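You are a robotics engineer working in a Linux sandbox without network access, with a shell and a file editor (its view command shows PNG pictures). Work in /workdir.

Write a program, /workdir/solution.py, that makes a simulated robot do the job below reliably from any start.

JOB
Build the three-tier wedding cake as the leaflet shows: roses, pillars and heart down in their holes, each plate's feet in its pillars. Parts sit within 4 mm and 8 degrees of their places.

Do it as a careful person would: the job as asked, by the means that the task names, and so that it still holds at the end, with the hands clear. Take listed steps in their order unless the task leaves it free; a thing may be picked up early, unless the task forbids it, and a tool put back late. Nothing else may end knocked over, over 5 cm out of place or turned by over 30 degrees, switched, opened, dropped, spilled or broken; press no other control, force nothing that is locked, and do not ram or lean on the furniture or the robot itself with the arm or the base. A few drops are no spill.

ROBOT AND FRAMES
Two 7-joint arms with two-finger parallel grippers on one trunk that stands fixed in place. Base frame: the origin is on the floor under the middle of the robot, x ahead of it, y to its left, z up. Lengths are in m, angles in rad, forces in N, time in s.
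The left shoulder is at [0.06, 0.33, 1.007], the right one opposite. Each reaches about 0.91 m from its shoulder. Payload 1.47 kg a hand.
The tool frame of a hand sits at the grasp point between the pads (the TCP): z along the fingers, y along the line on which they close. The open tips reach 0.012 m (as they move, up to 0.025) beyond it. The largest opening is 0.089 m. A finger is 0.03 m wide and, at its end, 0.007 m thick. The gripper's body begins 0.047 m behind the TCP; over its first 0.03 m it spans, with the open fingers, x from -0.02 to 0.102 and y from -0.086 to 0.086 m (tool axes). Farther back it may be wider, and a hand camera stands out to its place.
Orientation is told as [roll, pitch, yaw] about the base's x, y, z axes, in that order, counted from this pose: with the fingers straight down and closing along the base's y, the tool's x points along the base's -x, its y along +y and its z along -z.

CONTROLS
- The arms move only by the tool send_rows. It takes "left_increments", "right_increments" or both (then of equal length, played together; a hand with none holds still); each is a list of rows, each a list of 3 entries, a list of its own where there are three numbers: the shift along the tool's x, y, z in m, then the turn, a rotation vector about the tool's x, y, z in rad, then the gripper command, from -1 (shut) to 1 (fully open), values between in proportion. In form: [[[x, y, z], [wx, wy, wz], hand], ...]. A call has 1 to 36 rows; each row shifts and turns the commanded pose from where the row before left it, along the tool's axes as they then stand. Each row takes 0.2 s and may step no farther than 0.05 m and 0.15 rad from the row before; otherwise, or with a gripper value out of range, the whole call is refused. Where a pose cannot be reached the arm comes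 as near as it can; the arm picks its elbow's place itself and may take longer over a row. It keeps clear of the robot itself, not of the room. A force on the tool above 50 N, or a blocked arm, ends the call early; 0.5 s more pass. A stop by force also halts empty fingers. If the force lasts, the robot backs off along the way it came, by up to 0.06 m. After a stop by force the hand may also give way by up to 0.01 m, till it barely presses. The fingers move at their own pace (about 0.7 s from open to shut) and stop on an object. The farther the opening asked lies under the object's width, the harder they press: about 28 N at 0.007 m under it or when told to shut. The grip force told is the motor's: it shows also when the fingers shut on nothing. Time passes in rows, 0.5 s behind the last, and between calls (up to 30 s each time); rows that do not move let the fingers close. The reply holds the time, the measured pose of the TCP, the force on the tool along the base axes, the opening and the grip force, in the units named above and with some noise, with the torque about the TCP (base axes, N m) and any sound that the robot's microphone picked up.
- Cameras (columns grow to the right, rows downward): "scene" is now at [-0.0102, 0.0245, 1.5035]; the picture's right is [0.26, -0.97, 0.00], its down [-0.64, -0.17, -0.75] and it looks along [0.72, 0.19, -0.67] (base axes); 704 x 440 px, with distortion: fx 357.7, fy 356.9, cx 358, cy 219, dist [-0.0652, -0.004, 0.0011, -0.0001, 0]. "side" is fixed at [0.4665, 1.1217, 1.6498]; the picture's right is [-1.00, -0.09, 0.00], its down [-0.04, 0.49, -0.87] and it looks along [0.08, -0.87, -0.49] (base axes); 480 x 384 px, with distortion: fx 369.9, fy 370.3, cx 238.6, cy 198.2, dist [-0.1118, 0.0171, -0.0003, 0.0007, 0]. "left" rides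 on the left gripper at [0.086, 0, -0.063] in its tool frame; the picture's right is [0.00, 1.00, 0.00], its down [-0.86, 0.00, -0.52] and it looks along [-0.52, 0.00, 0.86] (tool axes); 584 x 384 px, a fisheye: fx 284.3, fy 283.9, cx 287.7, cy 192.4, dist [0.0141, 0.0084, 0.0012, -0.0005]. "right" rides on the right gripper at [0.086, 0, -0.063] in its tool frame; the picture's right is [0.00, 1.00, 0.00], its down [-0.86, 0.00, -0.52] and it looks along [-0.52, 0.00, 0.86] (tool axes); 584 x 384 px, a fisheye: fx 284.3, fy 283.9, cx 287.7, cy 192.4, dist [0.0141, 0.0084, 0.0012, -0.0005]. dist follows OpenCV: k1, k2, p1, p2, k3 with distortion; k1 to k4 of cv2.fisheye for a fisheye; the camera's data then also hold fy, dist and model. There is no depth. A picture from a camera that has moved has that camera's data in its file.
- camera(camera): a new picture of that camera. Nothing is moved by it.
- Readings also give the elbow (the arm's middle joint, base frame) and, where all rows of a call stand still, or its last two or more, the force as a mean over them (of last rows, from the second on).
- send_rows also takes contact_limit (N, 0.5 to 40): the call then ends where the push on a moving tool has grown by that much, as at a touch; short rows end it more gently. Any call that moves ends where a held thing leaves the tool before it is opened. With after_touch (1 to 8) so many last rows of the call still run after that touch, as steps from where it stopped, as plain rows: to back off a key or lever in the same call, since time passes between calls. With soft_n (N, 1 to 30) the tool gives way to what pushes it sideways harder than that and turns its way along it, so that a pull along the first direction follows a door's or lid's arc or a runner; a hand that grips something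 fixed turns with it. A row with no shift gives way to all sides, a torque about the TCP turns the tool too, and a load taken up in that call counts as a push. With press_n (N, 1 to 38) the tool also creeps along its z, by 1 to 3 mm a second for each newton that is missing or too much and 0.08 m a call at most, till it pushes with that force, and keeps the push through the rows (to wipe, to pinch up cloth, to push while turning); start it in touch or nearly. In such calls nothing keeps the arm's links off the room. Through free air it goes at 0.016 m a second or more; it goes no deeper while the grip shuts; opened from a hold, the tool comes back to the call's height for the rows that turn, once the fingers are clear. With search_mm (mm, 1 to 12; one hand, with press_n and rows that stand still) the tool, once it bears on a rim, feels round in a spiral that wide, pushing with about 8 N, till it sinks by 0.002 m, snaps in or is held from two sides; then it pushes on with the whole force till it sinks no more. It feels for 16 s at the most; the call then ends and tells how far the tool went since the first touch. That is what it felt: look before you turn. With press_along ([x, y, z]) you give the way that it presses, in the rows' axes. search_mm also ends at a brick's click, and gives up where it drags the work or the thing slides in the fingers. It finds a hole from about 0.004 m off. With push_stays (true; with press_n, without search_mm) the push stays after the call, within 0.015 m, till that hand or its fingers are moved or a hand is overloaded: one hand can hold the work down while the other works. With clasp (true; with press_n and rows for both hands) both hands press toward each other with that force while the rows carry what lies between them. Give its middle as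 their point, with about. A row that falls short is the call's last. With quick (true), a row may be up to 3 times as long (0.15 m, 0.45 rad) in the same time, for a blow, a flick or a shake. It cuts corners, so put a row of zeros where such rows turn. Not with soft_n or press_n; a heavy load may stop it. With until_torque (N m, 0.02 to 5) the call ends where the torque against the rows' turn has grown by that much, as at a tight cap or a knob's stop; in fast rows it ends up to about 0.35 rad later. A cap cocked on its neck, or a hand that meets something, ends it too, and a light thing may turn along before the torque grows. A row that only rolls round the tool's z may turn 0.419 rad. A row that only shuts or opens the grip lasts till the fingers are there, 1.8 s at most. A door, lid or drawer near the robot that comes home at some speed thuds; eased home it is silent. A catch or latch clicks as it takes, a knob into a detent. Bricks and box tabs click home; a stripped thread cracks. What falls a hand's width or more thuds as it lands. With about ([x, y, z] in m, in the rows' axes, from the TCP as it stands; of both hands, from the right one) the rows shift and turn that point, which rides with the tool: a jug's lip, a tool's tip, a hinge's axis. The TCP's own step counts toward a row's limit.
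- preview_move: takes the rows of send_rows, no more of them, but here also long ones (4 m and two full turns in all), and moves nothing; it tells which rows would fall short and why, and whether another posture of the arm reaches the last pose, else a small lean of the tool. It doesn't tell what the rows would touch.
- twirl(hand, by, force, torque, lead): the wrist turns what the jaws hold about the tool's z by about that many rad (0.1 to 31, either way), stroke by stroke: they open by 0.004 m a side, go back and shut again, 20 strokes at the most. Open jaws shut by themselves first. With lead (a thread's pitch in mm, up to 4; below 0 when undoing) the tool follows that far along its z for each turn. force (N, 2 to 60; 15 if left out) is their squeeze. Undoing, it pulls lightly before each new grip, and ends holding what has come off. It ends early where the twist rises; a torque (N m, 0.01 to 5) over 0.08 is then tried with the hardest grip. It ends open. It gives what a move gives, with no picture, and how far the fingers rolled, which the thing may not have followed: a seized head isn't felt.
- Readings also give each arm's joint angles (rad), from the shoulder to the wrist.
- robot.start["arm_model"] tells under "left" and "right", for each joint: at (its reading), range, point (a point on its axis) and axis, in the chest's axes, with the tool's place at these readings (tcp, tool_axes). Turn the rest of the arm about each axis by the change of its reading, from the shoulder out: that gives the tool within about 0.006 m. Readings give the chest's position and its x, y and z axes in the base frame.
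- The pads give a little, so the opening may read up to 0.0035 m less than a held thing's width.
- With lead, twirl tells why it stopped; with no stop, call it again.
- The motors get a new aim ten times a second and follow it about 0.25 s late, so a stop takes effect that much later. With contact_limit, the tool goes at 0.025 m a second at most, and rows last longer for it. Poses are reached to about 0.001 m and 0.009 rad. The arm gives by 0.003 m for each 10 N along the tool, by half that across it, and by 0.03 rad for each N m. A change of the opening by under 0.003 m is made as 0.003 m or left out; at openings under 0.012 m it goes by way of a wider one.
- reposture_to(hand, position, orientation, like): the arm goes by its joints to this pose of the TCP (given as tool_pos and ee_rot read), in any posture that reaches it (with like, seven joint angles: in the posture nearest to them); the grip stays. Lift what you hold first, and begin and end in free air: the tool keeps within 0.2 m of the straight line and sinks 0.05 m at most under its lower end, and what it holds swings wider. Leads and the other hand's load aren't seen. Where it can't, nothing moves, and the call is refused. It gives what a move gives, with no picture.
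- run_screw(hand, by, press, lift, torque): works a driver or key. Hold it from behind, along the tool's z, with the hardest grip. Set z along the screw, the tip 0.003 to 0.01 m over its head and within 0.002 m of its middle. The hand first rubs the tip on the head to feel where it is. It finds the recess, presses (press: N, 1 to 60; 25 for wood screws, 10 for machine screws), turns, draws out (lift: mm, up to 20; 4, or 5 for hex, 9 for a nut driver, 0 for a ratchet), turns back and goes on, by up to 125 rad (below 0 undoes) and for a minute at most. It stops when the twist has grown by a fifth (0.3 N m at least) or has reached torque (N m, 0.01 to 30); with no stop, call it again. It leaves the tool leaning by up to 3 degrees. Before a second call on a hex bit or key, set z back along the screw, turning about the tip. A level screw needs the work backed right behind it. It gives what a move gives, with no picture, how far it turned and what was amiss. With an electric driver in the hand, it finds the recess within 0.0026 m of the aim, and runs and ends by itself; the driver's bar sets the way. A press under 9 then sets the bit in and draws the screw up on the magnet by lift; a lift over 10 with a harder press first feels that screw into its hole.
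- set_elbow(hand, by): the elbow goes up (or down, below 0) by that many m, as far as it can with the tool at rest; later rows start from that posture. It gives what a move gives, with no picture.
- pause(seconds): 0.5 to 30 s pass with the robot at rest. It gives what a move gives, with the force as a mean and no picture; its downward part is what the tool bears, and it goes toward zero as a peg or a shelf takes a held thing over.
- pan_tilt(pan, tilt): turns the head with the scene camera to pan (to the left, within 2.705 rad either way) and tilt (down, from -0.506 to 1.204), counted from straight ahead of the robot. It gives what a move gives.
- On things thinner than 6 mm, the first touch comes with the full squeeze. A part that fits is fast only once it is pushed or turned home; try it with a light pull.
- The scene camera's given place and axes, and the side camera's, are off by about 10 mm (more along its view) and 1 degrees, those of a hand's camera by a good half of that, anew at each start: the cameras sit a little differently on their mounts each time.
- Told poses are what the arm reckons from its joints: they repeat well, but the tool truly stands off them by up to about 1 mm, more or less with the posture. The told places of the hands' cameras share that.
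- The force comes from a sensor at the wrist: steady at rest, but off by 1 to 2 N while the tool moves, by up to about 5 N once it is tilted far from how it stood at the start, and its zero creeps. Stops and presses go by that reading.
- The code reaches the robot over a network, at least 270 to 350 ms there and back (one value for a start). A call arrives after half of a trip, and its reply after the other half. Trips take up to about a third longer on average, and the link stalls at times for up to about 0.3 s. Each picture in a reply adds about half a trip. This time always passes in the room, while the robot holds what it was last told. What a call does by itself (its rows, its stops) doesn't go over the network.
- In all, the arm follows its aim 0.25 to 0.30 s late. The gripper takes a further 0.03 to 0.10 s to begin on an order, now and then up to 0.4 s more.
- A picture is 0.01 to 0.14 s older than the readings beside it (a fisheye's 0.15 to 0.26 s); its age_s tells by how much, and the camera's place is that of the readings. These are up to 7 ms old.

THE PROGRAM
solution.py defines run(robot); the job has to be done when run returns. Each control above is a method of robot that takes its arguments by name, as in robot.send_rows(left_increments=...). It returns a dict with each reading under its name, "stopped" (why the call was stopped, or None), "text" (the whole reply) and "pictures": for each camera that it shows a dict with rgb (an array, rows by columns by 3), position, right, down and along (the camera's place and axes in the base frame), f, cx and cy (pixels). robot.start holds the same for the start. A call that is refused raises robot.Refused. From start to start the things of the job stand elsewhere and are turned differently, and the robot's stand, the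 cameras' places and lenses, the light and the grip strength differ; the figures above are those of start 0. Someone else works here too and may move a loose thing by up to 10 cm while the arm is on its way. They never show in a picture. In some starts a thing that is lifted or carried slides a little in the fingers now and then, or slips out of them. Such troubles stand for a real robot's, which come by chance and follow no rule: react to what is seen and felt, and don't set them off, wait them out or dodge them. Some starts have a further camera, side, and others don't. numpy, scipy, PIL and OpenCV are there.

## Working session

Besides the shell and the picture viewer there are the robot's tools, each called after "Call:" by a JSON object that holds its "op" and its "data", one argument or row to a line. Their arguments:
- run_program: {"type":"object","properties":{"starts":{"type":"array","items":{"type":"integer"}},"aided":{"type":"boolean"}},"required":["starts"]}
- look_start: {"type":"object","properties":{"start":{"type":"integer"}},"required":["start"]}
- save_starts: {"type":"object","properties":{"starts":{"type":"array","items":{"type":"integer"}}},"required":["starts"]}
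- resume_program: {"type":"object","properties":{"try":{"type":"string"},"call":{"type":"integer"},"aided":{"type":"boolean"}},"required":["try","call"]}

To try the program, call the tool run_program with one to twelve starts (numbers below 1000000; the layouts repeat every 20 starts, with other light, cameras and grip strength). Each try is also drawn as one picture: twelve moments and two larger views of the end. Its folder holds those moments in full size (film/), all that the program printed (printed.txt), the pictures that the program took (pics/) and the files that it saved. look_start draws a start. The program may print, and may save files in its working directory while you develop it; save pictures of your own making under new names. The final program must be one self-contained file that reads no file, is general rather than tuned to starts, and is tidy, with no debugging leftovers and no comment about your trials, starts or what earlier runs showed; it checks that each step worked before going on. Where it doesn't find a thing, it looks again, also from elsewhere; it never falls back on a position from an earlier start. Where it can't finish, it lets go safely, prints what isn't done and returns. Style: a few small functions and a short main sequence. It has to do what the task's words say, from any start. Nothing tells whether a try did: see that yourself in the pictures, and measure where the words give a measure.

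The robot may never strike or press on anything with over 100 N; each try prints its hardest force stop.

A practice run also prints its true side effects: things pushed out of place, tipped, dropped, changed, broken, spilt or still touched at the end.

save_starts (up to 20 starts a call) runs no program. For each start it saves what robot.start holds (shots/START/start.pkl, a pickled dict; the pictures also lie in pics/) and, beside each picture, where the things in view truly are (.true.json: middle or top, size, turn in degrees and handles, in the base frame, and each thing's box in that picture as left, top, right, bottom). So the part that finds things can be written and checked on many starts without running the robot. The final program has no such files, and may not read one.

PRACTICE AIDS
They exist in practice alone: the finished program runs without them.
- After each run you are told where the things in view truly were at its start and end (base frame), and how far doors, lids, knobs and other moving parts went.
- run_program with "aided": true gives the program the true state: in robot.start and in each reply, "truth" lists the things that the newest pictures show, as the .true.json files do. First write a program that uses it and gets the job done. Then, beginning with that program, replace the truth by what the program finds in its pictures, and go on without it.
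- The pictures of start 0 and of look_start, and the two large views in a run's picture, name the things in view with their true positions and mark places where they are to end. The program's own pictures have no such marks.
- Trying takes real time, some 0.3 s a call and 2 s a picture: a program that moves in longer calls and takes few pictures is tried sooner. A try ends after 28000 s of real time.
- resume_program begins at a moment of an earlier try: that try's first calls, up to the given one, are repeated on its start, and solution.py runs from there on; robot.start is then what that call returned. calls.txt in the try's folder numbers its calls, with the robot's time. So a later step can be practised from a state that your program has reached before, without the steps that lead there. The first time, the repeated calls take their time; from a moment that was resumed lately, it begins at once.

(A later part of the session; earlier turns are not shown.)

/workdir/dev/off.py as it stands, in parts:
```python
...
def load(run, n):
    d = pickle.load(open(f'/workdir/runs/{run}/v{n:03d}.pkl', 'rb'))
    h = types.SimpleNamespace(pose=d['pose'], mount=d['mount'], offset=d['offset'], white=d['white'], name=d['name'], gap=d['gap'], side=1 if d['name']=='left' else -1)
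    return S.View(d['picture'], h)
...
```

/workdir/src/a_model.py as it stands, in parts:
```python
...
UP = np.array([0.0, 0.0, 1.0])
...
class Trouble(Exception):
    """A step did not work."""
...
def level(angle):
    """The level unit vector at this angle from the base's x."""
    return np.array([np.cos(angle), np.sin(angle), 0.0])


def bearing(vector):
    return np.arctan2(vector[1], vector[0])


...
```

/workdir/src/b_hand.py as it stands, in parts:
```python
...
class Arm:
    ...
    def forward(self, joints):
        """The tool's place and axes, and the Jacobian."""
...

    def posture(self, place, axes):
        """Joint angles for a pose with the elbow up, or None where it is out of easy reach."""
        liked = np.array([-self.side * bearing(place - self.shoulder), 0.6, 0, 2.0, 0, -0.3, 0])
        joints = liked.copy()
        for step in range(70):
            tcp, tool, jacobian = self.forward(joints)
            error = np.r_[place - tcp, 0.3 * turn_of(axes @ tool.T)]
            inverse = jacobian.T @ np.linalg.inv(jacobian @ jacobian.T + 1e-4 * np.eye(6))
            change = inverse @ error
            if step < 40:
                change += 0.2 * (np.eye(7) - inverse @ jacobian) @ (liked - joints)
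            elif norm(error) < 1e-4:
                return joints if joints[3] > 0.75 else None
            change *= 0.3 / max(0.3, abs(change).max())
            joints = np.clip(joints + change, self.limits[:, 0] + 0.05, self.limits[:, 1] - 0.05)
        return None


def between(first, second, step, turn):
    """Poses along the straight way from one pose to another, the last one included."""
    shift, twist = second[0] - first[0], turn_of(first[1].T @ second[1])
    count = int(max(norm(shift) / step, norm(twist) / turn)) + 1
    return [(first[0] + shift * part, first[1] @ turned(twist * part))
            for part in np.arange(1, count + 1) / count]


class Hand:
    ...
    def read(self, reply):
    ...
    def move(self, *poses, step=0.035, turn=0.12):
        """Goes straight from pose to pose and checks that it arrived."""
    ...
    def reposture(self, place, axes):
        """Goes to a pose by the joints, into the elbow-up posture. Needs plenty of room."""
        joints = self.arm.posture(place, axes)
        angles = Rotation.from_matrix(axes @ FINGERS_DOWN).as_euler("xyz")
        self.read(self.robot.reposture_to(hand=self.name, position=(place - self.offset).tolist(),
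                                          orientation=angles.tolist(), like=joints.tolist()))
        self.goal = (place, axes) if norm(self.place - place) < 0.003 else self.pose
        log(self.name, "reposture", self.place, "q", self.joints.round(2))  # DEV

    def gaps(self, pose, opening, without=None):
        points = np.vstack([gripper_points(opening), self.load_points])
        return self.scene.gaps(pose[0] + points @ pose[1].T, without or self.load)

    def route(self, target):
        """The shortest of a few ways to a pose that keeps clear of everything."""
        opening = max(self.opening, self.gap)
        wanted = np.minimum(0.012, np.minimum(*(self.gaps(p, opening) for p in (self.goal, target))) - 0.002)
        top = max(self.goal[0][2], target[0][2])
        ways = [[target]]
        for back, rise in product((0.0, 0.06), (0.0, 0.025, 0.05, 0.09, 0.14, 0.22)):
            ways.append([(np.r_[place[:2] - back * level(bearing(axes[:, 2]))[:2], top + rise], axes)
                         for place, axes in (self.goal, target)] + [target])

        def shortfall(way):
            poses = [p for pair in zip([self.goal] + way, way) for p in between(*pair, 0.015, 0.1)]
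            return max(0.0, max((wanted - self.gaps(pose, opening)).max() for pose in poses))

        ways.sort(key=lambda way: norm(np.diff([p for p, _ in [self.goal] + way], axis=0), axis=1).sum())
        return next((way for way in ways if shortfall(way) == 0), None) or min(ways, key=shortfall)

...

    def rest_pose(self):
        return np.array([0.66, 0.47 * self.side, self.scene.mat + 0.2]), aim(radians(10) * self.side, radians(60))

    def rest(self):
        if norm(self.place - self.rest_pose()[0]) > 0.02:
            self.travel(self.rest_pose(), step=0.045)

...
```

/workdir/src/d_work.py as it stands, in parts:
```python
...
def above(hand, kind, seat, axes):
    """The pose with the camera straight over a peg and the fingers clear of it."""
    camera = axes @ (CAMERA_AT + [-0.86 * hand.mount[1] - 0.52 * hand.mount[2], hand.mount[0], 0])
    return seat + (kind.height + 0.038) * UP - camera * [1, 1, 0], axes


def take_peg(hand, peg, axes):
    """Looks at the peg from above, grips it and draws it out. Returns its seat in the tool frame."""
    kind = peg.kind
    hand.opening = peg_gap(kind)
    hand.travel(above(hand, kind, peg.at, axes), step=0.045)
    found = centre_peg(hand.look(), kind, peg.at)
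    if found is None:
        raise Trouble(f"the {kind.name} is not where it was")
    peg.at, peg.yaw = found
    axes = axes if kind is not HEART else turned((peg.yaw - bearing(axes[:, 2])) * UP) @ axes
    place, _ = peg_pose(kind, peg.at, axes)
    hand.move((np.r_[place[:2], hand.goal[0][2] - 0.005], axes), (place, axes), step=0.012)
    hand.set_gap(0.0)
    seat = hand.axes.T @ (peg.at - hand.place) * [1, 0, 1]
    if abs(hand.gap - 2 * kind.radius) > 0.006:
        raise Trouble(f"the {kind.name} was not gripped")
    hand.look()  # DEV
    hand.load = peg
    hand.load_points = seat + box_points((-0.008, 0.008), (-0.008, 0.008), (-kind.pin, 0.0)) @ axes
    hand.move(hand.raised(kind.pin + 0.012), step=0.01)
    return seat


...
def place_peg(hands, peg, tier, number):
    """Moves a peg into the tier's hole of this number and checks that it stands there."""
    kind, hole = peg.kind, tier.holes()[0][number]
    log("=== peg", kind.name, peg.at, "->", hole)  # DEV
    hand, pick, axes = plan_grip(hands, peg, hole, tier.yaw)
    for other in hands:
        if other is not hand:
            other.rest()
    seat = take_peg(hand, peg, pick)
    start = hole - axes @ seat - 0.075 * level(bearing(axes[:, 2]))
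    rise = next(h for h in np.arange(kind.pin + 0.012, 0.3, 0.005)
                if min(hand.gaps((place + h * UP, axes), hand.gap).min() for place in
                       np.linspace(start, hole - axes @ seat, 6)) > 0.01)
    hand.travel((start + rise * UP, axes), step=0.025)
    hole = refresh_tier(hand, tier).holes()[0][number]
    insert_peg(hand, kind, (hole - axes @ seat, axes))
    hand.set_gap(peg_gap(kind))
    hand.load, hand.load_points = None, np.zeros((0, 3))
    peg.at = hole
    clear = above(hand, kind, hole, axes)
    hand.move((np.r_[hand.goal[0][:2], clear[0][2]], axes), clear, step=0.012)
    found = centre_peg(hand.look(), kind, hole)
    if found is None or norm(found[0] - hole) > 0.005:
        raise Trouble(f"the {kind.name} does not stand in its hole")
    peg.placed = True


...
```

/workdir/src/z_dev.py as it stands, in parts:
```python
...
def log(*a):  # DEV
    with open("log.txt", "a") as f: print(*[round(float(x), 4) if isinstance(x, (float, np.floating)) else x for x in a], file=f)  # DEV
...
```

```bash
cd /workdir; cat src/e_tier.py src/z_dev.py; cat dev/sc.py dev/off.py dev/lg.sh
```

```text
# ---------------------------------------------------------------- tiers

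SLOWLY = dict(step=0.004, turn=0.04)


class Rim:
    """The place on a standing tier's plate where a hand takes it, and the hand's poses there.

    The riser is so low that the hand has to come in steeply, with the fingers passing beside the cake.
    """

    BITE = 0.027  # how far the lower finger's inner edge reaches past the rim
    STEEP, GAP = radians(34), 0.0267

    def __init__(self, hand, tier):
        self.side, self.heading = hand.side, -hand.side * radians(32)
        plate, cake = tier.kind.plate, tier.kind.cake + 0.0024
        reach = self.BITE * np.cos(self.STEEP) + self.GAP * np.sin(self.STEEP)
        slant = np.arccos((plate ** 2 + reach ** 2 - cake ** 2) / (2 * plate * reach))
        self.inward = level(self.heading - self.side * slant)
        self.beside = level(self.heading - self.side * np.pi / 2)
        self.span = plate + tier.kind.riser - 0.003
        self.edge = tier.at - tier.kind.height * UP + (self.span - plate) * self.inward + 0.002 * self.beside

    def pose(self, gap, pitch=0.0, tip=0.0, slide=0.0, swing=0.0, under=0.0):
        """The lower finger under the rim, with the plate slid and tipped over the riser's far edge."""
        tipped = turned(np.cross(UP, self.inward) * tip)
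        rim = self.edge - (self.span - slide) * tipped @ self.inward - under * UP
        axes = tipped @ aim(self.heading - self.side * swing, np.pi / 2 - pitch, -self.side * np.pi / 2)
        return rim - axes @ [-FINGER_HALF_WIDTH, -self.side * gap / 2, tip_length(gap) - self.BITE], axes


def watch(hand, target, distance=0.22):
    """Two pictures of a place from different sides, the nearer side first."""
    heading = hand.heading_to(target)
    poses = [facing(target, aim(heading + radians(side), radians(tilt)), distance, up=5)
             for side, tilt in ((-17, 66), (17, 66))]
    views = []
    for pose in sorted(poses, key=lambda pose: norm(pose[0] - hand.place)):
        hand.opening = 0.0
        hand.travel(pose)
        views.append(hand.look())
    return views


def measure_tier(views, tier, loose=False):
    """A tier's pose from two views of it. Only a loose one may lean or stand at another height."""
    rough = search_tier(views[0], tier.kind, grid(tier.at, 0.11, 0.001), tier.yaw) if tier.kind.pillars else None
    if rough:
        tier = shifted(tier, np.r_[(rough.at - tier.at)[:2], 0, 0, 0, rough.yaw - tier.yaw])
    lean, turn = (0.1 if loose else 1e-4, 0.1) if tier.kind.pillars else (1e-4, 1e-4)
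    for within in (0.007 if rough else 0.02, 0.004):
        sightings = [s for view in views for s in sight_holes(view, tier, within)]
        if len({id(view) for view, _, _ in sightings}) < len(views):
            raise Trouble(f"the {tier.kind.name} is not where it should be")
        tier = fit_tier(tier, sightings, np.array([0.01, 0.01, 0.01 if loose else 0.0003, lean, lean, turn]))
    if not tier.kind.pillars:
        tier.axes = turned((np.mean([garland_yaw(view, tier) for view in views]) - tier.yaw) * UP) @ tier.axes
    log("measured", tier.kind.name, tier.at, np.degrees(turn_of(tier.axes)), len(sightings), abs(misfit(tier, sightings)).max())  # DEV
    return tier


def measure_sockets(views, below, pillar):
    """The middle of the four pillars' tops."""
    shifts, scores, height = grid(np.zeros(3), 0.022, 0.0003), [], pillar.height
    heights = height + np.arange(-0.003, 0.0031, 0.001)
    for rise in heights:
        scores.append(sum(socket_score(view, pillar, hole + rise * UP + shifts)
                          for view in views for hole in below.pillar_holes()) * (norm(shifts, axis=-1) < 0.006))
    value, place = peak(np.array(scores), shifts + heights[:, None, None, None] * UP)
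    log("sockets", value / 8, (place - height * UP) * 1e3)  # DEV
    return below.at + place


def pinch_rim(hand, tier, rim):
    """Brings the fingers over and under the rim, shuts them and tips the tier up."""
    place, axes = rim.pose(rim.GAP, rim.STEEP, under=0.0015)
    outside = place - 0.027 * rim.beside
    hand.opening = rim.GAP
    hand.travel((outside + 0.1 * UP, axes))
    hand.raise_elbow()
    hand.move((outside, axes), step=0.015)
    hand.move((place, axes), step=0.003)
    hand.look()  # DEV
    hand.set_gap(0.0)
    hand.move(rim.pose(PLATE_THICKNESS, tip=np.arcsin(0.026 / rim.span)), **SLOWLY)
    hand.look()  # DEV


def deepen_bite(hand, tier, rim):
    """Leans the tier on its riser and the mat, and takes the rim again over its whole width."""
    tip, swing, push = radians(16.5), radians(12), 0.007
    slide = rim.span - 2 * tier.kind.plate + RISER_HEIGHT / np.sin(tip)
    hand.move(rim.pose(PLATE_THICKNESS, 0.0, radians(15), slide / 2), rim.pose(PLATE_THICKNESS, 0.0, tip, slide), **SLOWLY)
    hand.opening = 0.012
    hand.move(*[rim.pose(0.012, radians(3), tip, slide + push * part, swing * part, 0.0025)
                for part in np.linspace(0, 1, 4)], step=0.002, turn=0.025)
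    hand.opening = 0.0
    hand.move(rim.pose(PLATE_THICKNESS, 0.0, tip, slide + push, swing))
    hand.set_gap(0.0)
    return rim.pose(PLATE_THICKNESS, 0.0, 0.0, slide + push, swing), (slide + push) * rim.inward


def take_tier(hand, tier):
    """Lifts a tier level by its plate's rim. Returns its likely pose in the tool frame."""
    rim = Rim(hand, tier)
    pinch_rim(hand, tier, rim)
    (place, axes), shift = deepen_bite(hand, tier, rim) if tier.kind is MIDDLE else (rim.pose(PLATE_THICKNESS), 0.0)
    centre = tier.at + shift + 0.008 * rim.inward - place
    radius, height = tier.kind.plate, tier.kind.height
    outline = box_points((-radius, radius), (-radius, radius), (-height - FOOT_LENGTH, -height))
    hand.load, hand.load_points = tier, (centre + outline[norm(outline[:, :2], axis=1) < radius + 0.005]) @ axes
    hand.move((place + 0.05 * UP, axes), **SLOWLY)
    hand.look()  # DEV
    if not 0.002 < hand.gap < 0.0052:
        raise Trouble(f"the {tier.kind.name} is not held firmly")
    return axes.T @ centre, axes.T @ turned(hand.side * radians(6) * UP) @ tier.axes


def place_tier(hands, scene, tier, below, pillar):
    """Stands a tier on the pillars of the one below, watched by the other hand."""
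    log("=== tier", tier.kind.name)  # DEV
    hand, helper = sorted(hands, key=lambda h: norm(tier.at - h.arm.shoulder))
    helper.rest()
    seen = measure_tier(watch(hand, tier.at), tier)
    tier.at, tier.axes = seen.at, turned(seen.yaw * UP)
    held_at, held_axes = take_tier(hand, tier)
    top = below.at + (pillar.height + tier.kind.height) * UP
    goal = measure_sockets(watch(helper, top + 0.01 * UP), below, pillar) + tier.kind.height * UP
    wanted = turned(below.yaw * UP)

    def pose_for(place):
        axes = wanted @ held_axes.T
        return place - axes @ held_at, axes

    hand.travel(pose_for(goal + 0.022 * UP), step=0.015, turn=0.05)
    for rise in (0.012, 0.009):
        guess = Tier(tier.kind, hand.goal[0] + hand.goal[1] @ held_at, 0.0)
        guess.axes = hand.goal[1] @ held_axes
        seen = measure_tier(watch(helper, top + 0.01 * UP), guess, loose=True)
        held_at, held_axes = hand.goal[1].T @ (seen.at - hand.goal[0]), hand.goal[1].T @ seen.axes
        hand.move(pose_for(goal + rise * UP), step=0.004, turn=0.02)
    hand.follow(between(hand.goal, pose_for(goal - 0.003 * UP), 0.001, 1), contact_limit=5)
    log("tier down", (hand.place - pose_for(goal)[0]) * 1e3)  # DEV
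    hand.look()  # DEV
    hand.set_gap(0.014)
    hand.load, hand.load_points = None, np.zeros((0, 3))
    outward = (hand.place - goal) * [1, 1, 0]
    hand.move((hand.goal[0] + 0.05 * outward / norm(outward), hand.goal[1]), step=0.008)
    seen = measure_tier(watch(helper, top + 0.01 * UP), Tier(tier.kind, goal, below.yaw), loose=True)
    log("tier error", (seen.at - goal) * 1e3)  # DEV
    tier.at, tier.axes = np.r_[seen.at[:2], top[2]], turned(seen.yaw * UP)
    if norm(seen.at - goal) > 0.003:
        raise Trouble(f"the {tier.kind.name} does not sit in its pillars")


# ---------------------------------------------------------------- the job

def build(hands, scene):
    survey(hands, scene)
    bottom, middle, top = (scene.tiers[kind] for kind in (BOTTOM, MIDDLE, TOP))
    fill_holes(hands, scene, bottom, {0: RED, 1: PINK, 2: PINK, 3: PINK, 4: PINK})
    fill_holes(hands, scene, bottom, dict.fromkeys(range(5, 9), LONG))
    place_tier(hands, scene, middle, bottom, LONG)
    fill_holes(hands, scene, middle, dict.fromkeys(range(4), YELLOW))
    fill_holes(hands, scene, middle, dict.fromkeys(range(4, 8), SHORT))
    place_tier(hands, scene, top, middle, SHORT)
    fill_holes(hands, scene, top, {0: HEART})


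def run(robot):
    scene = Scene()
    hands = [Hand(robot, name, scene) for name in ("left", "right")]
    try:
        build(hands, scene)
        print("The cake is built.")
    except (Trouble, robot.Refused) as trouble:
        print("The cake is not finished:", trouble)
        log("TROUBLE", trouble)  # DEV
        for hand in hands: hand.look()  # DEV
        robot.camera(camera="scene")  # DEV
        return  # DEV
    for hand in hands:
        hand.rest()


import pickle  # DEV
np.set_printoptions(precision=4, suppress=True, linewidth=220)  # DEV
KEPT = [0]  # DEV
def log(*a):  # DEV
    with open("log.txt", "a") as f: print(*[round(float(x), 4) if isinstance(x, (float, np.floating)) else x for x in a], file=f)  # DEV
def keep(hand, view):  # DEV
    KEPT[0] += 1; log("   picture", KEPT[0], hand.name)  # DEV
    pickle.dump(dict(picture=view.picture, name=hand.name, pose=hand.pose, gap=hand.gap, mount=hand.mount, offset=hand.offset, white=hand.white), open("v%03d.pkl" % KEPT[0], "wb"))  # DEV
import sys, pickle, types; sys.path.insert(0,'/workdir/dev')
from off import *
def nominal(stage=0, n=4):
    robot=types.SimpleNamespace(start=pickle.load(open(f'/workdir/shots/{n}/start.pkl','rb')))
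    sc=S.Scene(); sc.mat=0.738; seat=0.761
    hands=[S.Hand(robot,h,sc) for h in ('left','right')]
    b=sc.tiers[S.BOTTOM]=S.Tier(S.BOTTOM,[0.777,0.035,0.821],0); m=sc.tiers[S.MIDDLE]=S.Tier(S.MIDDLE,[0.822,0.30,0.823],0); t=sc.tiers[S.TOP]=S.Tier(S.TOP,[0.837,-0.225,0.819],0)
    P=lambda k,x,y: S.Peg(k,[x,y,seat])
    sc.pegs=[P(S.RED,0.627,-0.13)]+[P(S.PINK,0.627,-0.19-0.06*i) for i in range(4)]+[P(S.LONG,0.682,0.21+0.062*i) for i in range(4)]+[P(S.YELLOW,0.697,-0.19-0.06*i) for i in range(4)]+[P(S.SHORT,0.617,0.21+0.062*i) for i in range(4)]+[P(S.HEART,0.697,-0.13)]
    sc.stands=[(*x.at[:2],0.035,0.763) for x in (m,t)]+[(*p.at[:2],0.038,seat) for p in sc.pegs]
    if stage>=1:
        for p,h in zip(sc.pegs[:9],b.holes()[0]): p.at=h; p.placed=True
        m.at=b.at+[0,0,0.126]
    if stage>=2:
        for p,h in zip(sc.pegs[9:17],m.holes()[0]): p.at=h; p.placed=True
        t.at=m.at+[0,0,0.102]
    return sc,hands
import sys, pickle, glob, types, numpy as np, cv2
sys.path.insert(0, '/workdir')
import solution as S
S.log = lambda *a: print(*[round(float(x), 4) if isinstance(x, (float, np.floating)) else x for x in a])
def load(run, n):
    d = pickle.load(open(f'/workdir/runs/{run}/v{n:03d}.pkl', 'rb'))
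    h = types.SimpleNamespace(pose=d['pose'], mount=d['mount'], offset=d['offset'], white=d['white'], name=d['name'], gap=d['gap'], side=1 if d['name']=='left' else -1)
    return S.View(d['picture'], h)
def mont(ims, cols=3, out='/workdir/dev/m.png', scale=1.0, labels=None):
    ims = [np.ascontiguousarray(i if i.ndim == 3 else np.dstack([i]*3)).astype(np.uint8) for i in ims]
    if scale != 1: ims = [cv2.resize(i, None, fx=scale, fy=scale, interpolation=cv2.INTER_AREA if scale < 1 else cv2.INTER_CUBIC) for i in ims]
    H, W = max(i.shape[0] for i in ims), max(i.shape[1] for i in ims)
    rows = -(-len(ims) // cols)
    M = np.zeros((rows * H, cols * W, 3), np.uint8)
    for k, i in enumerate(ims):
        i = i.copy()
        if labels is not None: cv2.putText(i, str(labels[k]), (4, 16), cv2.FONT_HERSHEY_SIMPLEX, 0.55, (0, 0, 255), 2)
        M[k // cols * H:k // cols * H + i.shape[0], k % cols * W:k % cols * W + i.shape[1]] = i
    cv2.imwrite(out, M[..., ::-1])
if __name__ == '__main__':
    run = sys.argv[1]; ns = []
    for a in sys.argv[2].split(','):
        ns += list(range(int(a.split('-')[0]), int(a.split('-')[-1]) + 1))
    cols = int(sys.argv[3]) if len(sys.argv) > 3 else 3
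    scale = float(sys.argv[4]) if len(sys.argv) > 4 else 1.0
    mont([load(run, n).picture['rgb'] for n in ns], cols, scale=scale, labels=ns)
#!/bin/bash
# lg.sh run pattern nlines : compact log from the last match of pattern
awk -v p="$2" '$0~p{n=NR} {l[NR]=$0} END{for(i=n;i<=NR;i++)print l[i]}' /workdir/runs/$1/log.txt | sed -E 's/ q \[[^]]*\]//; s/(\.[0-9])[0-9]{3}( |\])/&/g; s/ +/ /g; s/stopped in row ([0-9]+) \([a-z ]+\): the force on the tool changed.*/TOUCH row \1/; s/^(l|r)(eft|ight) rows/\1/' | python3 -c "
import sys,re
out=[]
for l in sys.stdin:
    l=re.sub(r'err \[([^]]*)\]',lambda m:'e['+' '.join('%.1f'%float(x) for x in m.group(1).split())+']',l.rstrip())
    if l.startswith(' picture') and out: out[-1]+=' #'+l.split()[1]
    elif not re.match(r'(left|right)_',l) and len(l)>2: out.append(l[:190])
print('\n'.join(out[:${3:-30}]))"
```

```bash
cd /workdir; ls runs | tail -8; ls runs/023_start3 | head -20; ls runs/023_start3/film; tail -5 runs/023_start3/calls.txt | cut -c1-300; bash dev/lg.sh 023_start3 "=== tier" 90
```

```text
020_start4
020_start9
021_start4
021_start9
022_start4
023_start0
023_start3
023_start4
calls.txt
film
film.png
log.txt
pics
printed.txt
solution.py
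v001.pkl
v002.pkl
v003.pkl
v004.pkl
v005.pkl
v006.pkl
v007.pkl
v008.pkl
v009.pkl
v010.pkl
v011.pkl
v012.pkl
v013.pkl
00_0s.png
01_24s.png
02_43s.png
03_67s.png
04_92s.png
05_121s.png
06_144s.png
07_181s.png
08_230s.png
09_288s.png
10_339s.png
11_394s.png
213 390.9 s camera
214 392.5 s send_rows
215 392.8 s camera
216 393.3 s camera
217 393.7 s camera
=== tier middle tier
l 9 at [0.7143 0.263 0.8889] e[-0.0 -0.1 -0.2] F [-2.4 -0.4 1.2] gap 0.0 t 302.5 #55
l 5 at [0.7175 0.3326 0.8899] e[-0.2 0.3 0.8] F [-1.5 -1.8 1. ] gap 0.0 t 305.0 #56
measured middle tier [0.8288 0.2916 0.8243] [-0. 0.0001 -1.7595] 16 1.6716
l 13 at [0.8532 0.403 0.873 ] e[-0.1 -2.3 0.6] F [-1.5 -2.3 1. ] gap 0.0269 t 309.5
left elbow [0.3099, 0.4348, 1.1299] e[0.7 0.0 0.1] 311.8 clock: 311.8
l 7 at [0.8545 0.4063 0.7737] e[1.2 1.0 1.3] F [-0.9 -2.8 1.5] gap 0.0269 t 314.0
l 10 at [0.8383 0.3829 0.7714] e[-0.7 0.5 -1.0] F [-1.4 -1.5 0.6] gap 0.0269 t 316.9 #57
l 1 at [0.8407 0.3848 0.7771] e[2.1 2.1 5.2] F [-0.3 -1. 5.1] gap 0.0084 t 318.5
l 13 at [0.8337 0.3825 0.7933] e[0.2 0.0 -1.2] F [-1.3 -3.5 -1. ] gap 0.0041 t 322.0 #58
l 12 at [0.8357 0.342 0.7924] e[-0.2 0.4 -0.1] F [-1. -3.1 -2.1] gap 0.0041 t 325.7
l 12 at [0.8378 0.3322 0.791 ] e[-0.7 0.8 0.1] F [-0.8 -3. 0. ] gap 0.012 t 328.9
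l 1 at [0.8387 0.3319 0.7896] e[0.4 -0.7 -0.2] F [-0.5 -3.1 0.5] gap 0.0041 t 330.7
l 1 at [0.8388 0.3323 0.7895] e[0.3 0.0 -0.2] F [-0.7 -3.9 0.6] gap 0.0041 t 332.6
l 8 at [0.8378 0.3373 0.8161] e[-0.3 0.7 -0.2] F [-0.2 -4. -2.9] gap 0.0041 t 335.1 #59
r 13 at [ 0.6909 -0.0541 1.0226] e[0.5 -1.4 -0.5] F [-4.1 -2.3 -0.7] gap 0.0 t 339.1 #60
r 5 at [0.6599 0.0079 1.0227] e[0.6 -1.3 -0.4] F [-2.3 -1.1 -0.3] gap 0.0 t 342.2 #61
sockets 0.6626 [-0.3 0.3 0. ]
l 23 at [0.7915 0.129 0.9121] e[-0.6 1.0 -0.3] F [-0.1 -3.9 -2.7] gap 0.0041 t 348.5
r 1 at [0.6593 0.01 1.023 ] e[-0.0 0.8 -0.1] F [-2.3 -1.5 -0.3] gap 0.0 t 350.4 #62
r 5 at [ 0.69 -0.0531 1.023 ] e[-0.4 -0.4 -0.1] F [-3.3 -2.5 -0.5] gap 0.0 t 353.0 #63
measured middle tier [0.7735 0.0319 0.9703] [ 0.6594 -0.2371 -1.4298] 16 0.7666
l 3 at [0.7942 0.1252 0.9014] e[0.1 0.0 0.3] F [ 0.1 -4.3 -2.8] gap 0.0041 t 355.0
r 1 at [ 0.6899 -0.0516 1.0231] e[-0.5 1.1 -0.0] F [-3.4 -2.4 -0.6] gap 0.0 t 356.0 #64
r 5 at [0.658 0.0102 1.0239] e[-1.3 1.0 0.8] F [-2.6 -1.2 -0.1] gap 0.0 t 358.5 #65
measured middle tier [0.7758 0.0292 0.9612] [ 0.4115 0.239 -1.4169] 15 0.7262
l 2 at [0.7944 0.1253 0.8968] e[-0.3 0.5 0.0] F [ 0. -4.3 -2.7] gap 0.0041 t 360.4
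l 13 at [0.7949 0.1245 0.8871] e[0.2 -0.3 2.3] F [ 0. -3.6 0.6] gap 0.0041 t 363.8
tier down [ 0.1962 -0.2576 -0.6737] #66
l 1 at [0.7947 0.1245 0.8867] e[-0.0 -0.3 1.9] F [ 0. -4.4 0.1] gap 0.0139 t 366.0
l 7 at [0.8036 0.1733 0.8847] e[-0.9 -0.5 -0.1] F [ 0.1 -4.3 0. ] gap 0.0139 t 368.5
r 1 at [0.6599 0.0081 1.0233] e[0.6 -1.1 0.2] F [-1.8 -1.1 0.1] gap 0.0 t 369.5 #67
r 5 at [ 0.6907 -0.0536 1.0236] e[0.3 -0.9 0.5] F [-3.2 -2.8 -0.9] gap 0.0 t 372.0 #68
measured middle tier [0.7749 0.0283 0.9481] [ 0.0293 0.1974 -1.906 ] 15 0.1193
tier error [-0.8258 -0.9683 -0.2474]
=== peg yellow rose [ 0.6895 -0.192 0.7624] -> [0.8268 0.0266 0.9484]
plan right [57. 30.3644 24.9378] 0.7484 0.4343
l 14 at [0.6596 0.4695 0.9395] e[-0.4 -0.5 0.1] F [-2.4 -0.8 1.5] gap 0.0139 t 377.1
r 10 at [ 0.6934 -0.1894 0.8183] e[-0.3 -1.0 0.9] F [-2.5 -3.5 1.3] gap 0.0377 t 380.5 #69
blob yellow rose 0.8138 [-1.3068 -0.7106 -0. ]
r 4 at [ 0.6782 -0.1996 0.7905] e[-0.5 0.0 -0.9] F [-2.2 -1.7 -0.6] gap 0.0379 t 382.6
r 1 at [ 0.6781 -0.1986 0.7906] e[-0.4 1.0 -0.3] F [-2.4 -1.9 -0.7] gap 0.0259 t 383.8 #70
r 4 at [ 0.6778 -0.1988 0.8221] e[-0.7 0.8 -0.8] F [-2.5 -1.9 -0.8] gap 0.0259 t 385.9
r 18 at [ 0.7495 -0.0089 1.009 ] e[0.7 0.8 0.4] F [-2.5 -1.6 -0.5] gap 0.0259 t 390.6 #71
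refresh 4 [ 0.045 -0.8465 -0.4202] -1.9731 [ 0.2 -0.1 -0.2 0. 0.1 -0.2 -0.1 0.2]
r 6 at [0.772 0.0008 1.0078] e[-44.9 -20.2 6.6] F [-2.2 -1.5 -0.3] gap 0.0259 t 392.5
TROUBLE the right arm did not arrive (out of reach) #72 #73
```

View /workdir/start0/pics/000_scene.png

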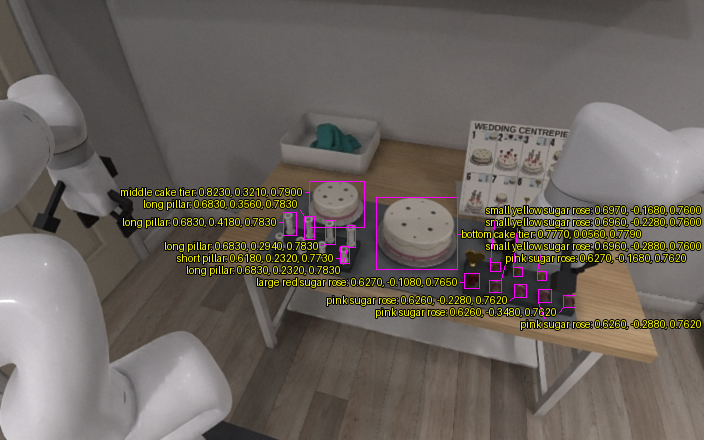

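```bash
cd /workdir; grep -n "rows" runs/023_start3/log.txt | grep "^[0-9]*:right" | tail -22 | sed -E 's/err \[[^]]*\]//; s/F \[.*//' ; python - <<'E'
import pickle,numpy as np
s=pickle.load(open('/workdir/shots/4/start.pkl','rb'))
m=s['arm_model']['right']
for k in ('at','range','point','axis','tcp','tool_axes'): print(k, np.round(m[k],3).tolist())
E
```

```text
159:right rows 1 at [ 0.6025 -0.3703  0.7917]  q [ 0.15  0.69 -0.23  2.48 -0.04 -1.01  0.17] 
161:right rows 4 at [ 0.6031 -0.3706  0.8231]  q [ 0.15  0.57 -0.24  2.53 -0.06 -0.94  0.15] 
162:right rows 15 at [ 0.6222 -0.0119  0.8844]  q [ 0.52  0.52 -0.    2.21  0.01 -0.58  0.  ] 
165:right rows 6 at [0.6875 0.0261 0.8773]  q [ 0.52  0.7  -0.    1.89  0.01 -0.44 -0.  ] 
167:right rows 18 at [0.6872 0.0259 0.8518]  q [ 0.52  0.76 -0.    1.87  0.01 -0.49 -0.  ] 
169:right rows 1 at [0.687  0.0257 0.8509]  q [ 0.52  0.77 -0.    1.87  0.01 -0.49 -0.  ] 
170:right rows 5 at [0.701  0.0355 0.8816]  q [ 0.53  0.73 -0.    1.82  0.02 -0.4  -0.  ] 
175:right rows 12 at [ 0.6624 -0.4695  0.9401]  q [-0.09  0.34 -0.23  2.34 -0.28 -0.6   0.23] 
281:right rows 13 at [ 0.6909 -0.0541  1.0226]  q [-0.12  0.52  0.32  1.78 -1.3  -0.48  0.83] 
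283:right rows 5 at [0.6599 0.0079 1.0227]  q [ 1.46  0.63 -0.89  1.94  0.84 -0.28 -0.17] 
287:right rows 1 at [0.6593 0.01   1.023 ]  q [ 1.48  0.64 -0.9   1.94  0.85 -0.27 -0.17] 
289:right rows 5 at [ 0.69   -0.0531  1.023 ]  q [-0.34  0.56  0.6   1.83 -1.25 -0.37  0.69] 
293:right rows 1 at [ 0.6899 -0.0516  1.0231]  q [-0.33  0.56  0.6   1.83 -1.24 -0.37  0.68] 
295:right rows 5 at [0.658  0.0102 1.0239]  q [ 1.43  0.61 -0.83  1.91  1.   -0.3  -0.35] 
304:right rows 1 at [0.6599 0.0081 1.0233]  q [ 1.44  0.63 -0.84  1.9   1.01 -0.29 -0.34] 
306:right rows 5 at [ 0.6907 -0.0536  1.0236]  q [-0.41  0.58  0.7   1.86 -1.14 -0.34  0.53] 
313:right rows 10 at [ 0.6934 -0.1894  0.8183]  q [-0.11  0.76  0.14  2.05 -0.67 -0.66  0.16] 
316:right rows 4 at [ 0.6782 -0.1996  0.7905]  q [-0.11  0.81  0.11  2.08 -0.64 -0.74  0.1 ] 
317:right rows 1 at [ 0.6781 -0.1986  0.7906]  q [-0.1   0.81  0.11  2.08 -0.63 -0.74  0.1 ] 
319:right rows 4 at [ 0.6778 -0.1988  0.8221]  q [-0.13  0.72  0.13  2.12 -0.67 -0.69  0.15] 
320:right rows 18 at [ 0.7495 -0.0089  1.009 ]  q [ 0.7   0.84 -0.7   1.03 -2.07 -0.52  2.46] 
323:right rows 6 at [0.772  0.0008 1.0078]  q [ 0.59  1.13 -0.96  0.48 -2.   -0.74  2.79] 
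at [-0.49, 0.147, -0.268, 1.808, 0.042, 1.193, 2.371]
range [[-3.054, 3.054], [-2.025, 2.059], [-3.054, 3.054], [-0.052, 3.159], [-3.054, 3.054], [-1.658, 3.107], [-3.054, 3.054]]
point [[0.06, -0.33, 0.0], [0.06, -0.33, 0.0], [0.098, -0.35, 0.29], [0.136, -0.386, 0.282], [0.387, -0.625, 0.228], [0.387, -0.625, 0.228], [0.441, -0.678, 0.131]]
axis [[0.0, 0.0, 1.0], [0.471, 0.882, 0.0], [0.129, -0.069, 0.989], [0.685, 0.728, -0.039], [0.667, -0.647, -0.37], [0.696, 0.718, 0.0], [-0.0, 0.0, -1.0]]
tcp [0.441, -0.678, -0.019]
tool_axes [[-1.0, 0.0, 0.0], [0.0, 1.0, 0.0], [-0.0, 0.0, -1.0]]
```

```bash
cd /workdir; python - <<'E'
import re
p='src/b_hand.py'; s=open(p).read()
old=s[s.index('    def route(self, target):'):s.index('    def rest_pose(self):')]
new='''    def swept(self, first, second):
        """The poses on a way by the joints, or None where an end is out of reach."""
        ends = [self.arm.posture(*first, like=self.joints), self.arm.posture(*second)]
        if any(joints is None for joints in ends):
            return None
        count = int(abs(ends[1] - ends[0]).max() / 0.04) + 2
        return [self.arm.forward(joints)[:2] for joints in np.linspace(*ends, count)]

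    def route(self, target, by_joints):
        """The lowest pair of poses over here and over the target between which the way is clear."""
        opening = max(self.opening, self.gap)
        wanted = np.minimum(0.015, np.minimum(*(self.gaps(p, opening) for p in (self.goal, target))) - 0.003)
        top, best = max(self.goal[0][2], target[0][2]), (np.inf, [self.goal, target])
        ways = [[self.goal, target]] + [
            [(np.r_[place[:2] - back * level(bearing(axes[:, 2]))[:2], top + rise], axes)
             for place, axes in (self.goal, target)]
            for rise, back in product((0.0, 0.025, 0.05, 0.09, 0.14, 0.22), (0.0, 0.06))]
        for first, second in ways:
            middle = self.swept(first, second) if by_joints else between(first, second, 0.015, 0.1)
            if middle:
                poses = between(self.goal, first, 0.015, 1) + middle + between(second, target, 0.015, 1)
                shortfall = max((wanted - self.gaps(pose, opening)).max() for pose in poses)
                if shortfall <= 0:
                    return first, second
                best = min(best, (shortfall, [first, second]), key=lambda option: option[0])
        log("route falls short by", best[0])  # DEV
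        return best[1]

    def travel(self, target):
        """Goes to a pose by the joints, so that the wrist never turns over on the way."""
        first, second = self.route(target, by_joints=True)
        if first is not self.goal or abs(self.opening - self.gap) > 0.004 and not self.load:
            self.move(first)
        self.reposture(*second)
        if second is not target:
            self.move(target)

    def carry(self, target):
        """Goes to a pose slowly and without tilting what it holds."""
        self.move(*self.route(target, by_joints=False), target, step=0.015, turn=0.05)

'''
s=s.replace(old,new)
s=s.replace('''    def posture(self, place, axes):
        """Joint angles for a pose with the elbow up, or None where it is out of easy reach."""
        liked = np.array([-self.side * bearing(place - self.shoulder), 0.6, 0, 2.0, 0, -0.3, 0])
''','''    def posture(self, place, axes, like=None):
        """Joint angles for a pose, by default with the elbow up, or None where it is out of easy reach."""
        elbow_up = [-self.side * bearing(place - self.shoulder), 0.6, 0, 2.0, 0, -0.3, 0]
        liked = np.array(elbow_up if like is None else like)
''')
s=s.replace("return joints if joints[3] > 0.75 else None","return joints if joints[3] > 0.75 or like is not None else None")
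s=s.replace('''        joints = self.arm.posture(place, axes)
        angles''','''        joints = self.arm.posture(place, axes)
        if joints is None:
            raise Trouble(f"the {self.name} arm cannot reach there")
        angles''')
s=s.replace('''log(self.name, "reposture", self.place, "q", self.joints.round(2))  # DEV''','''log(self.name, "reposture", self.place, "err", (self.place - place) * 1e3, "q", self.joints.round(2), "dq", abs(self.joints - joints).max().round(2), "gap", self.gap, "t", self.reply["clock"], self.reply["stopped"] or "")  # DEV''')
s=s.replace("self.travel(self.rest_pose(), step=0.045)","self.travel(self.rest_pose())")
open(p,'w').write(s)

p='src/d_work.py'; s=open(p).read()
s=s.replace("hand.travel(above(hand, kind, peg.at, axes), step=0.045)","hand.travel(above(hand, kind, peg.at, axes))")
s=s.replace("hand.travel((start + rise * UP, axes), step=0.025)","hand.travel((start + rise * UP, axes))")
open(p,'w').write(s)
E
grep -n reposture runs/023_start3/calls.txt | head; sed -n 1,14p runs/023_start3/calls.txt; grep reposture runs/023_start3/log.txt | head -5; python dev/off.py 023_start3 55,60,64,66,67,71 3 0.9
```

```text
2:2 6.1 s reposture_to
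4:4 12.0 s reposture_to
5:5 13.2 s reposture_to
7:7 15.9 s reposture_to
9:9 18.6 s reposture_to
11:11 22.4 s reposture_to
25:25 43.9 s reposture_to
27:27 46.5 s reposture_to
29:29 48.6 s reposture_to
31:31 51.3 s reposture_to
1 1.5 s send_rows
2 6.1 s reposture_to
3 7.7 s send_rows
4 12.0 s reposture_to
5 13.2 s reposture_to
6 13.5 s camera
7 15.9 s reposture_to
8 16.2 s camera
9 18.6 s reposture_to
10 18.9 s camera
11 22.4 s reposture_to
12 23.4 s send_rows
13 23.7 s camera
14 26.8 s send_rows
left reposture [0.6001 0.4202 0.9694] q [-0.18  0.07 -0.22  2.51 -0.74 -0.52  0.46]
right reposture [ 0.6004 -0.42    0.97  ] q [-0.35  0.07 -0.04  2.52 -0.72 -0.51  0.44]
left reposture [0.6002 0.4199 0.9701] q [-0.18  0.07 -0.22  2.51 -0.74 -0.52  0.46]
left reposture [0.58   0.29   0.9698] q [ 0.16 -0.03  0.04  2.66  0.35 -0.51 -0.2 ]
left reposture [0.5701 0.1512 0.9705] q [ 0.34  0.05  0.22  2.54  0.72 -0.52 -0.44]
```

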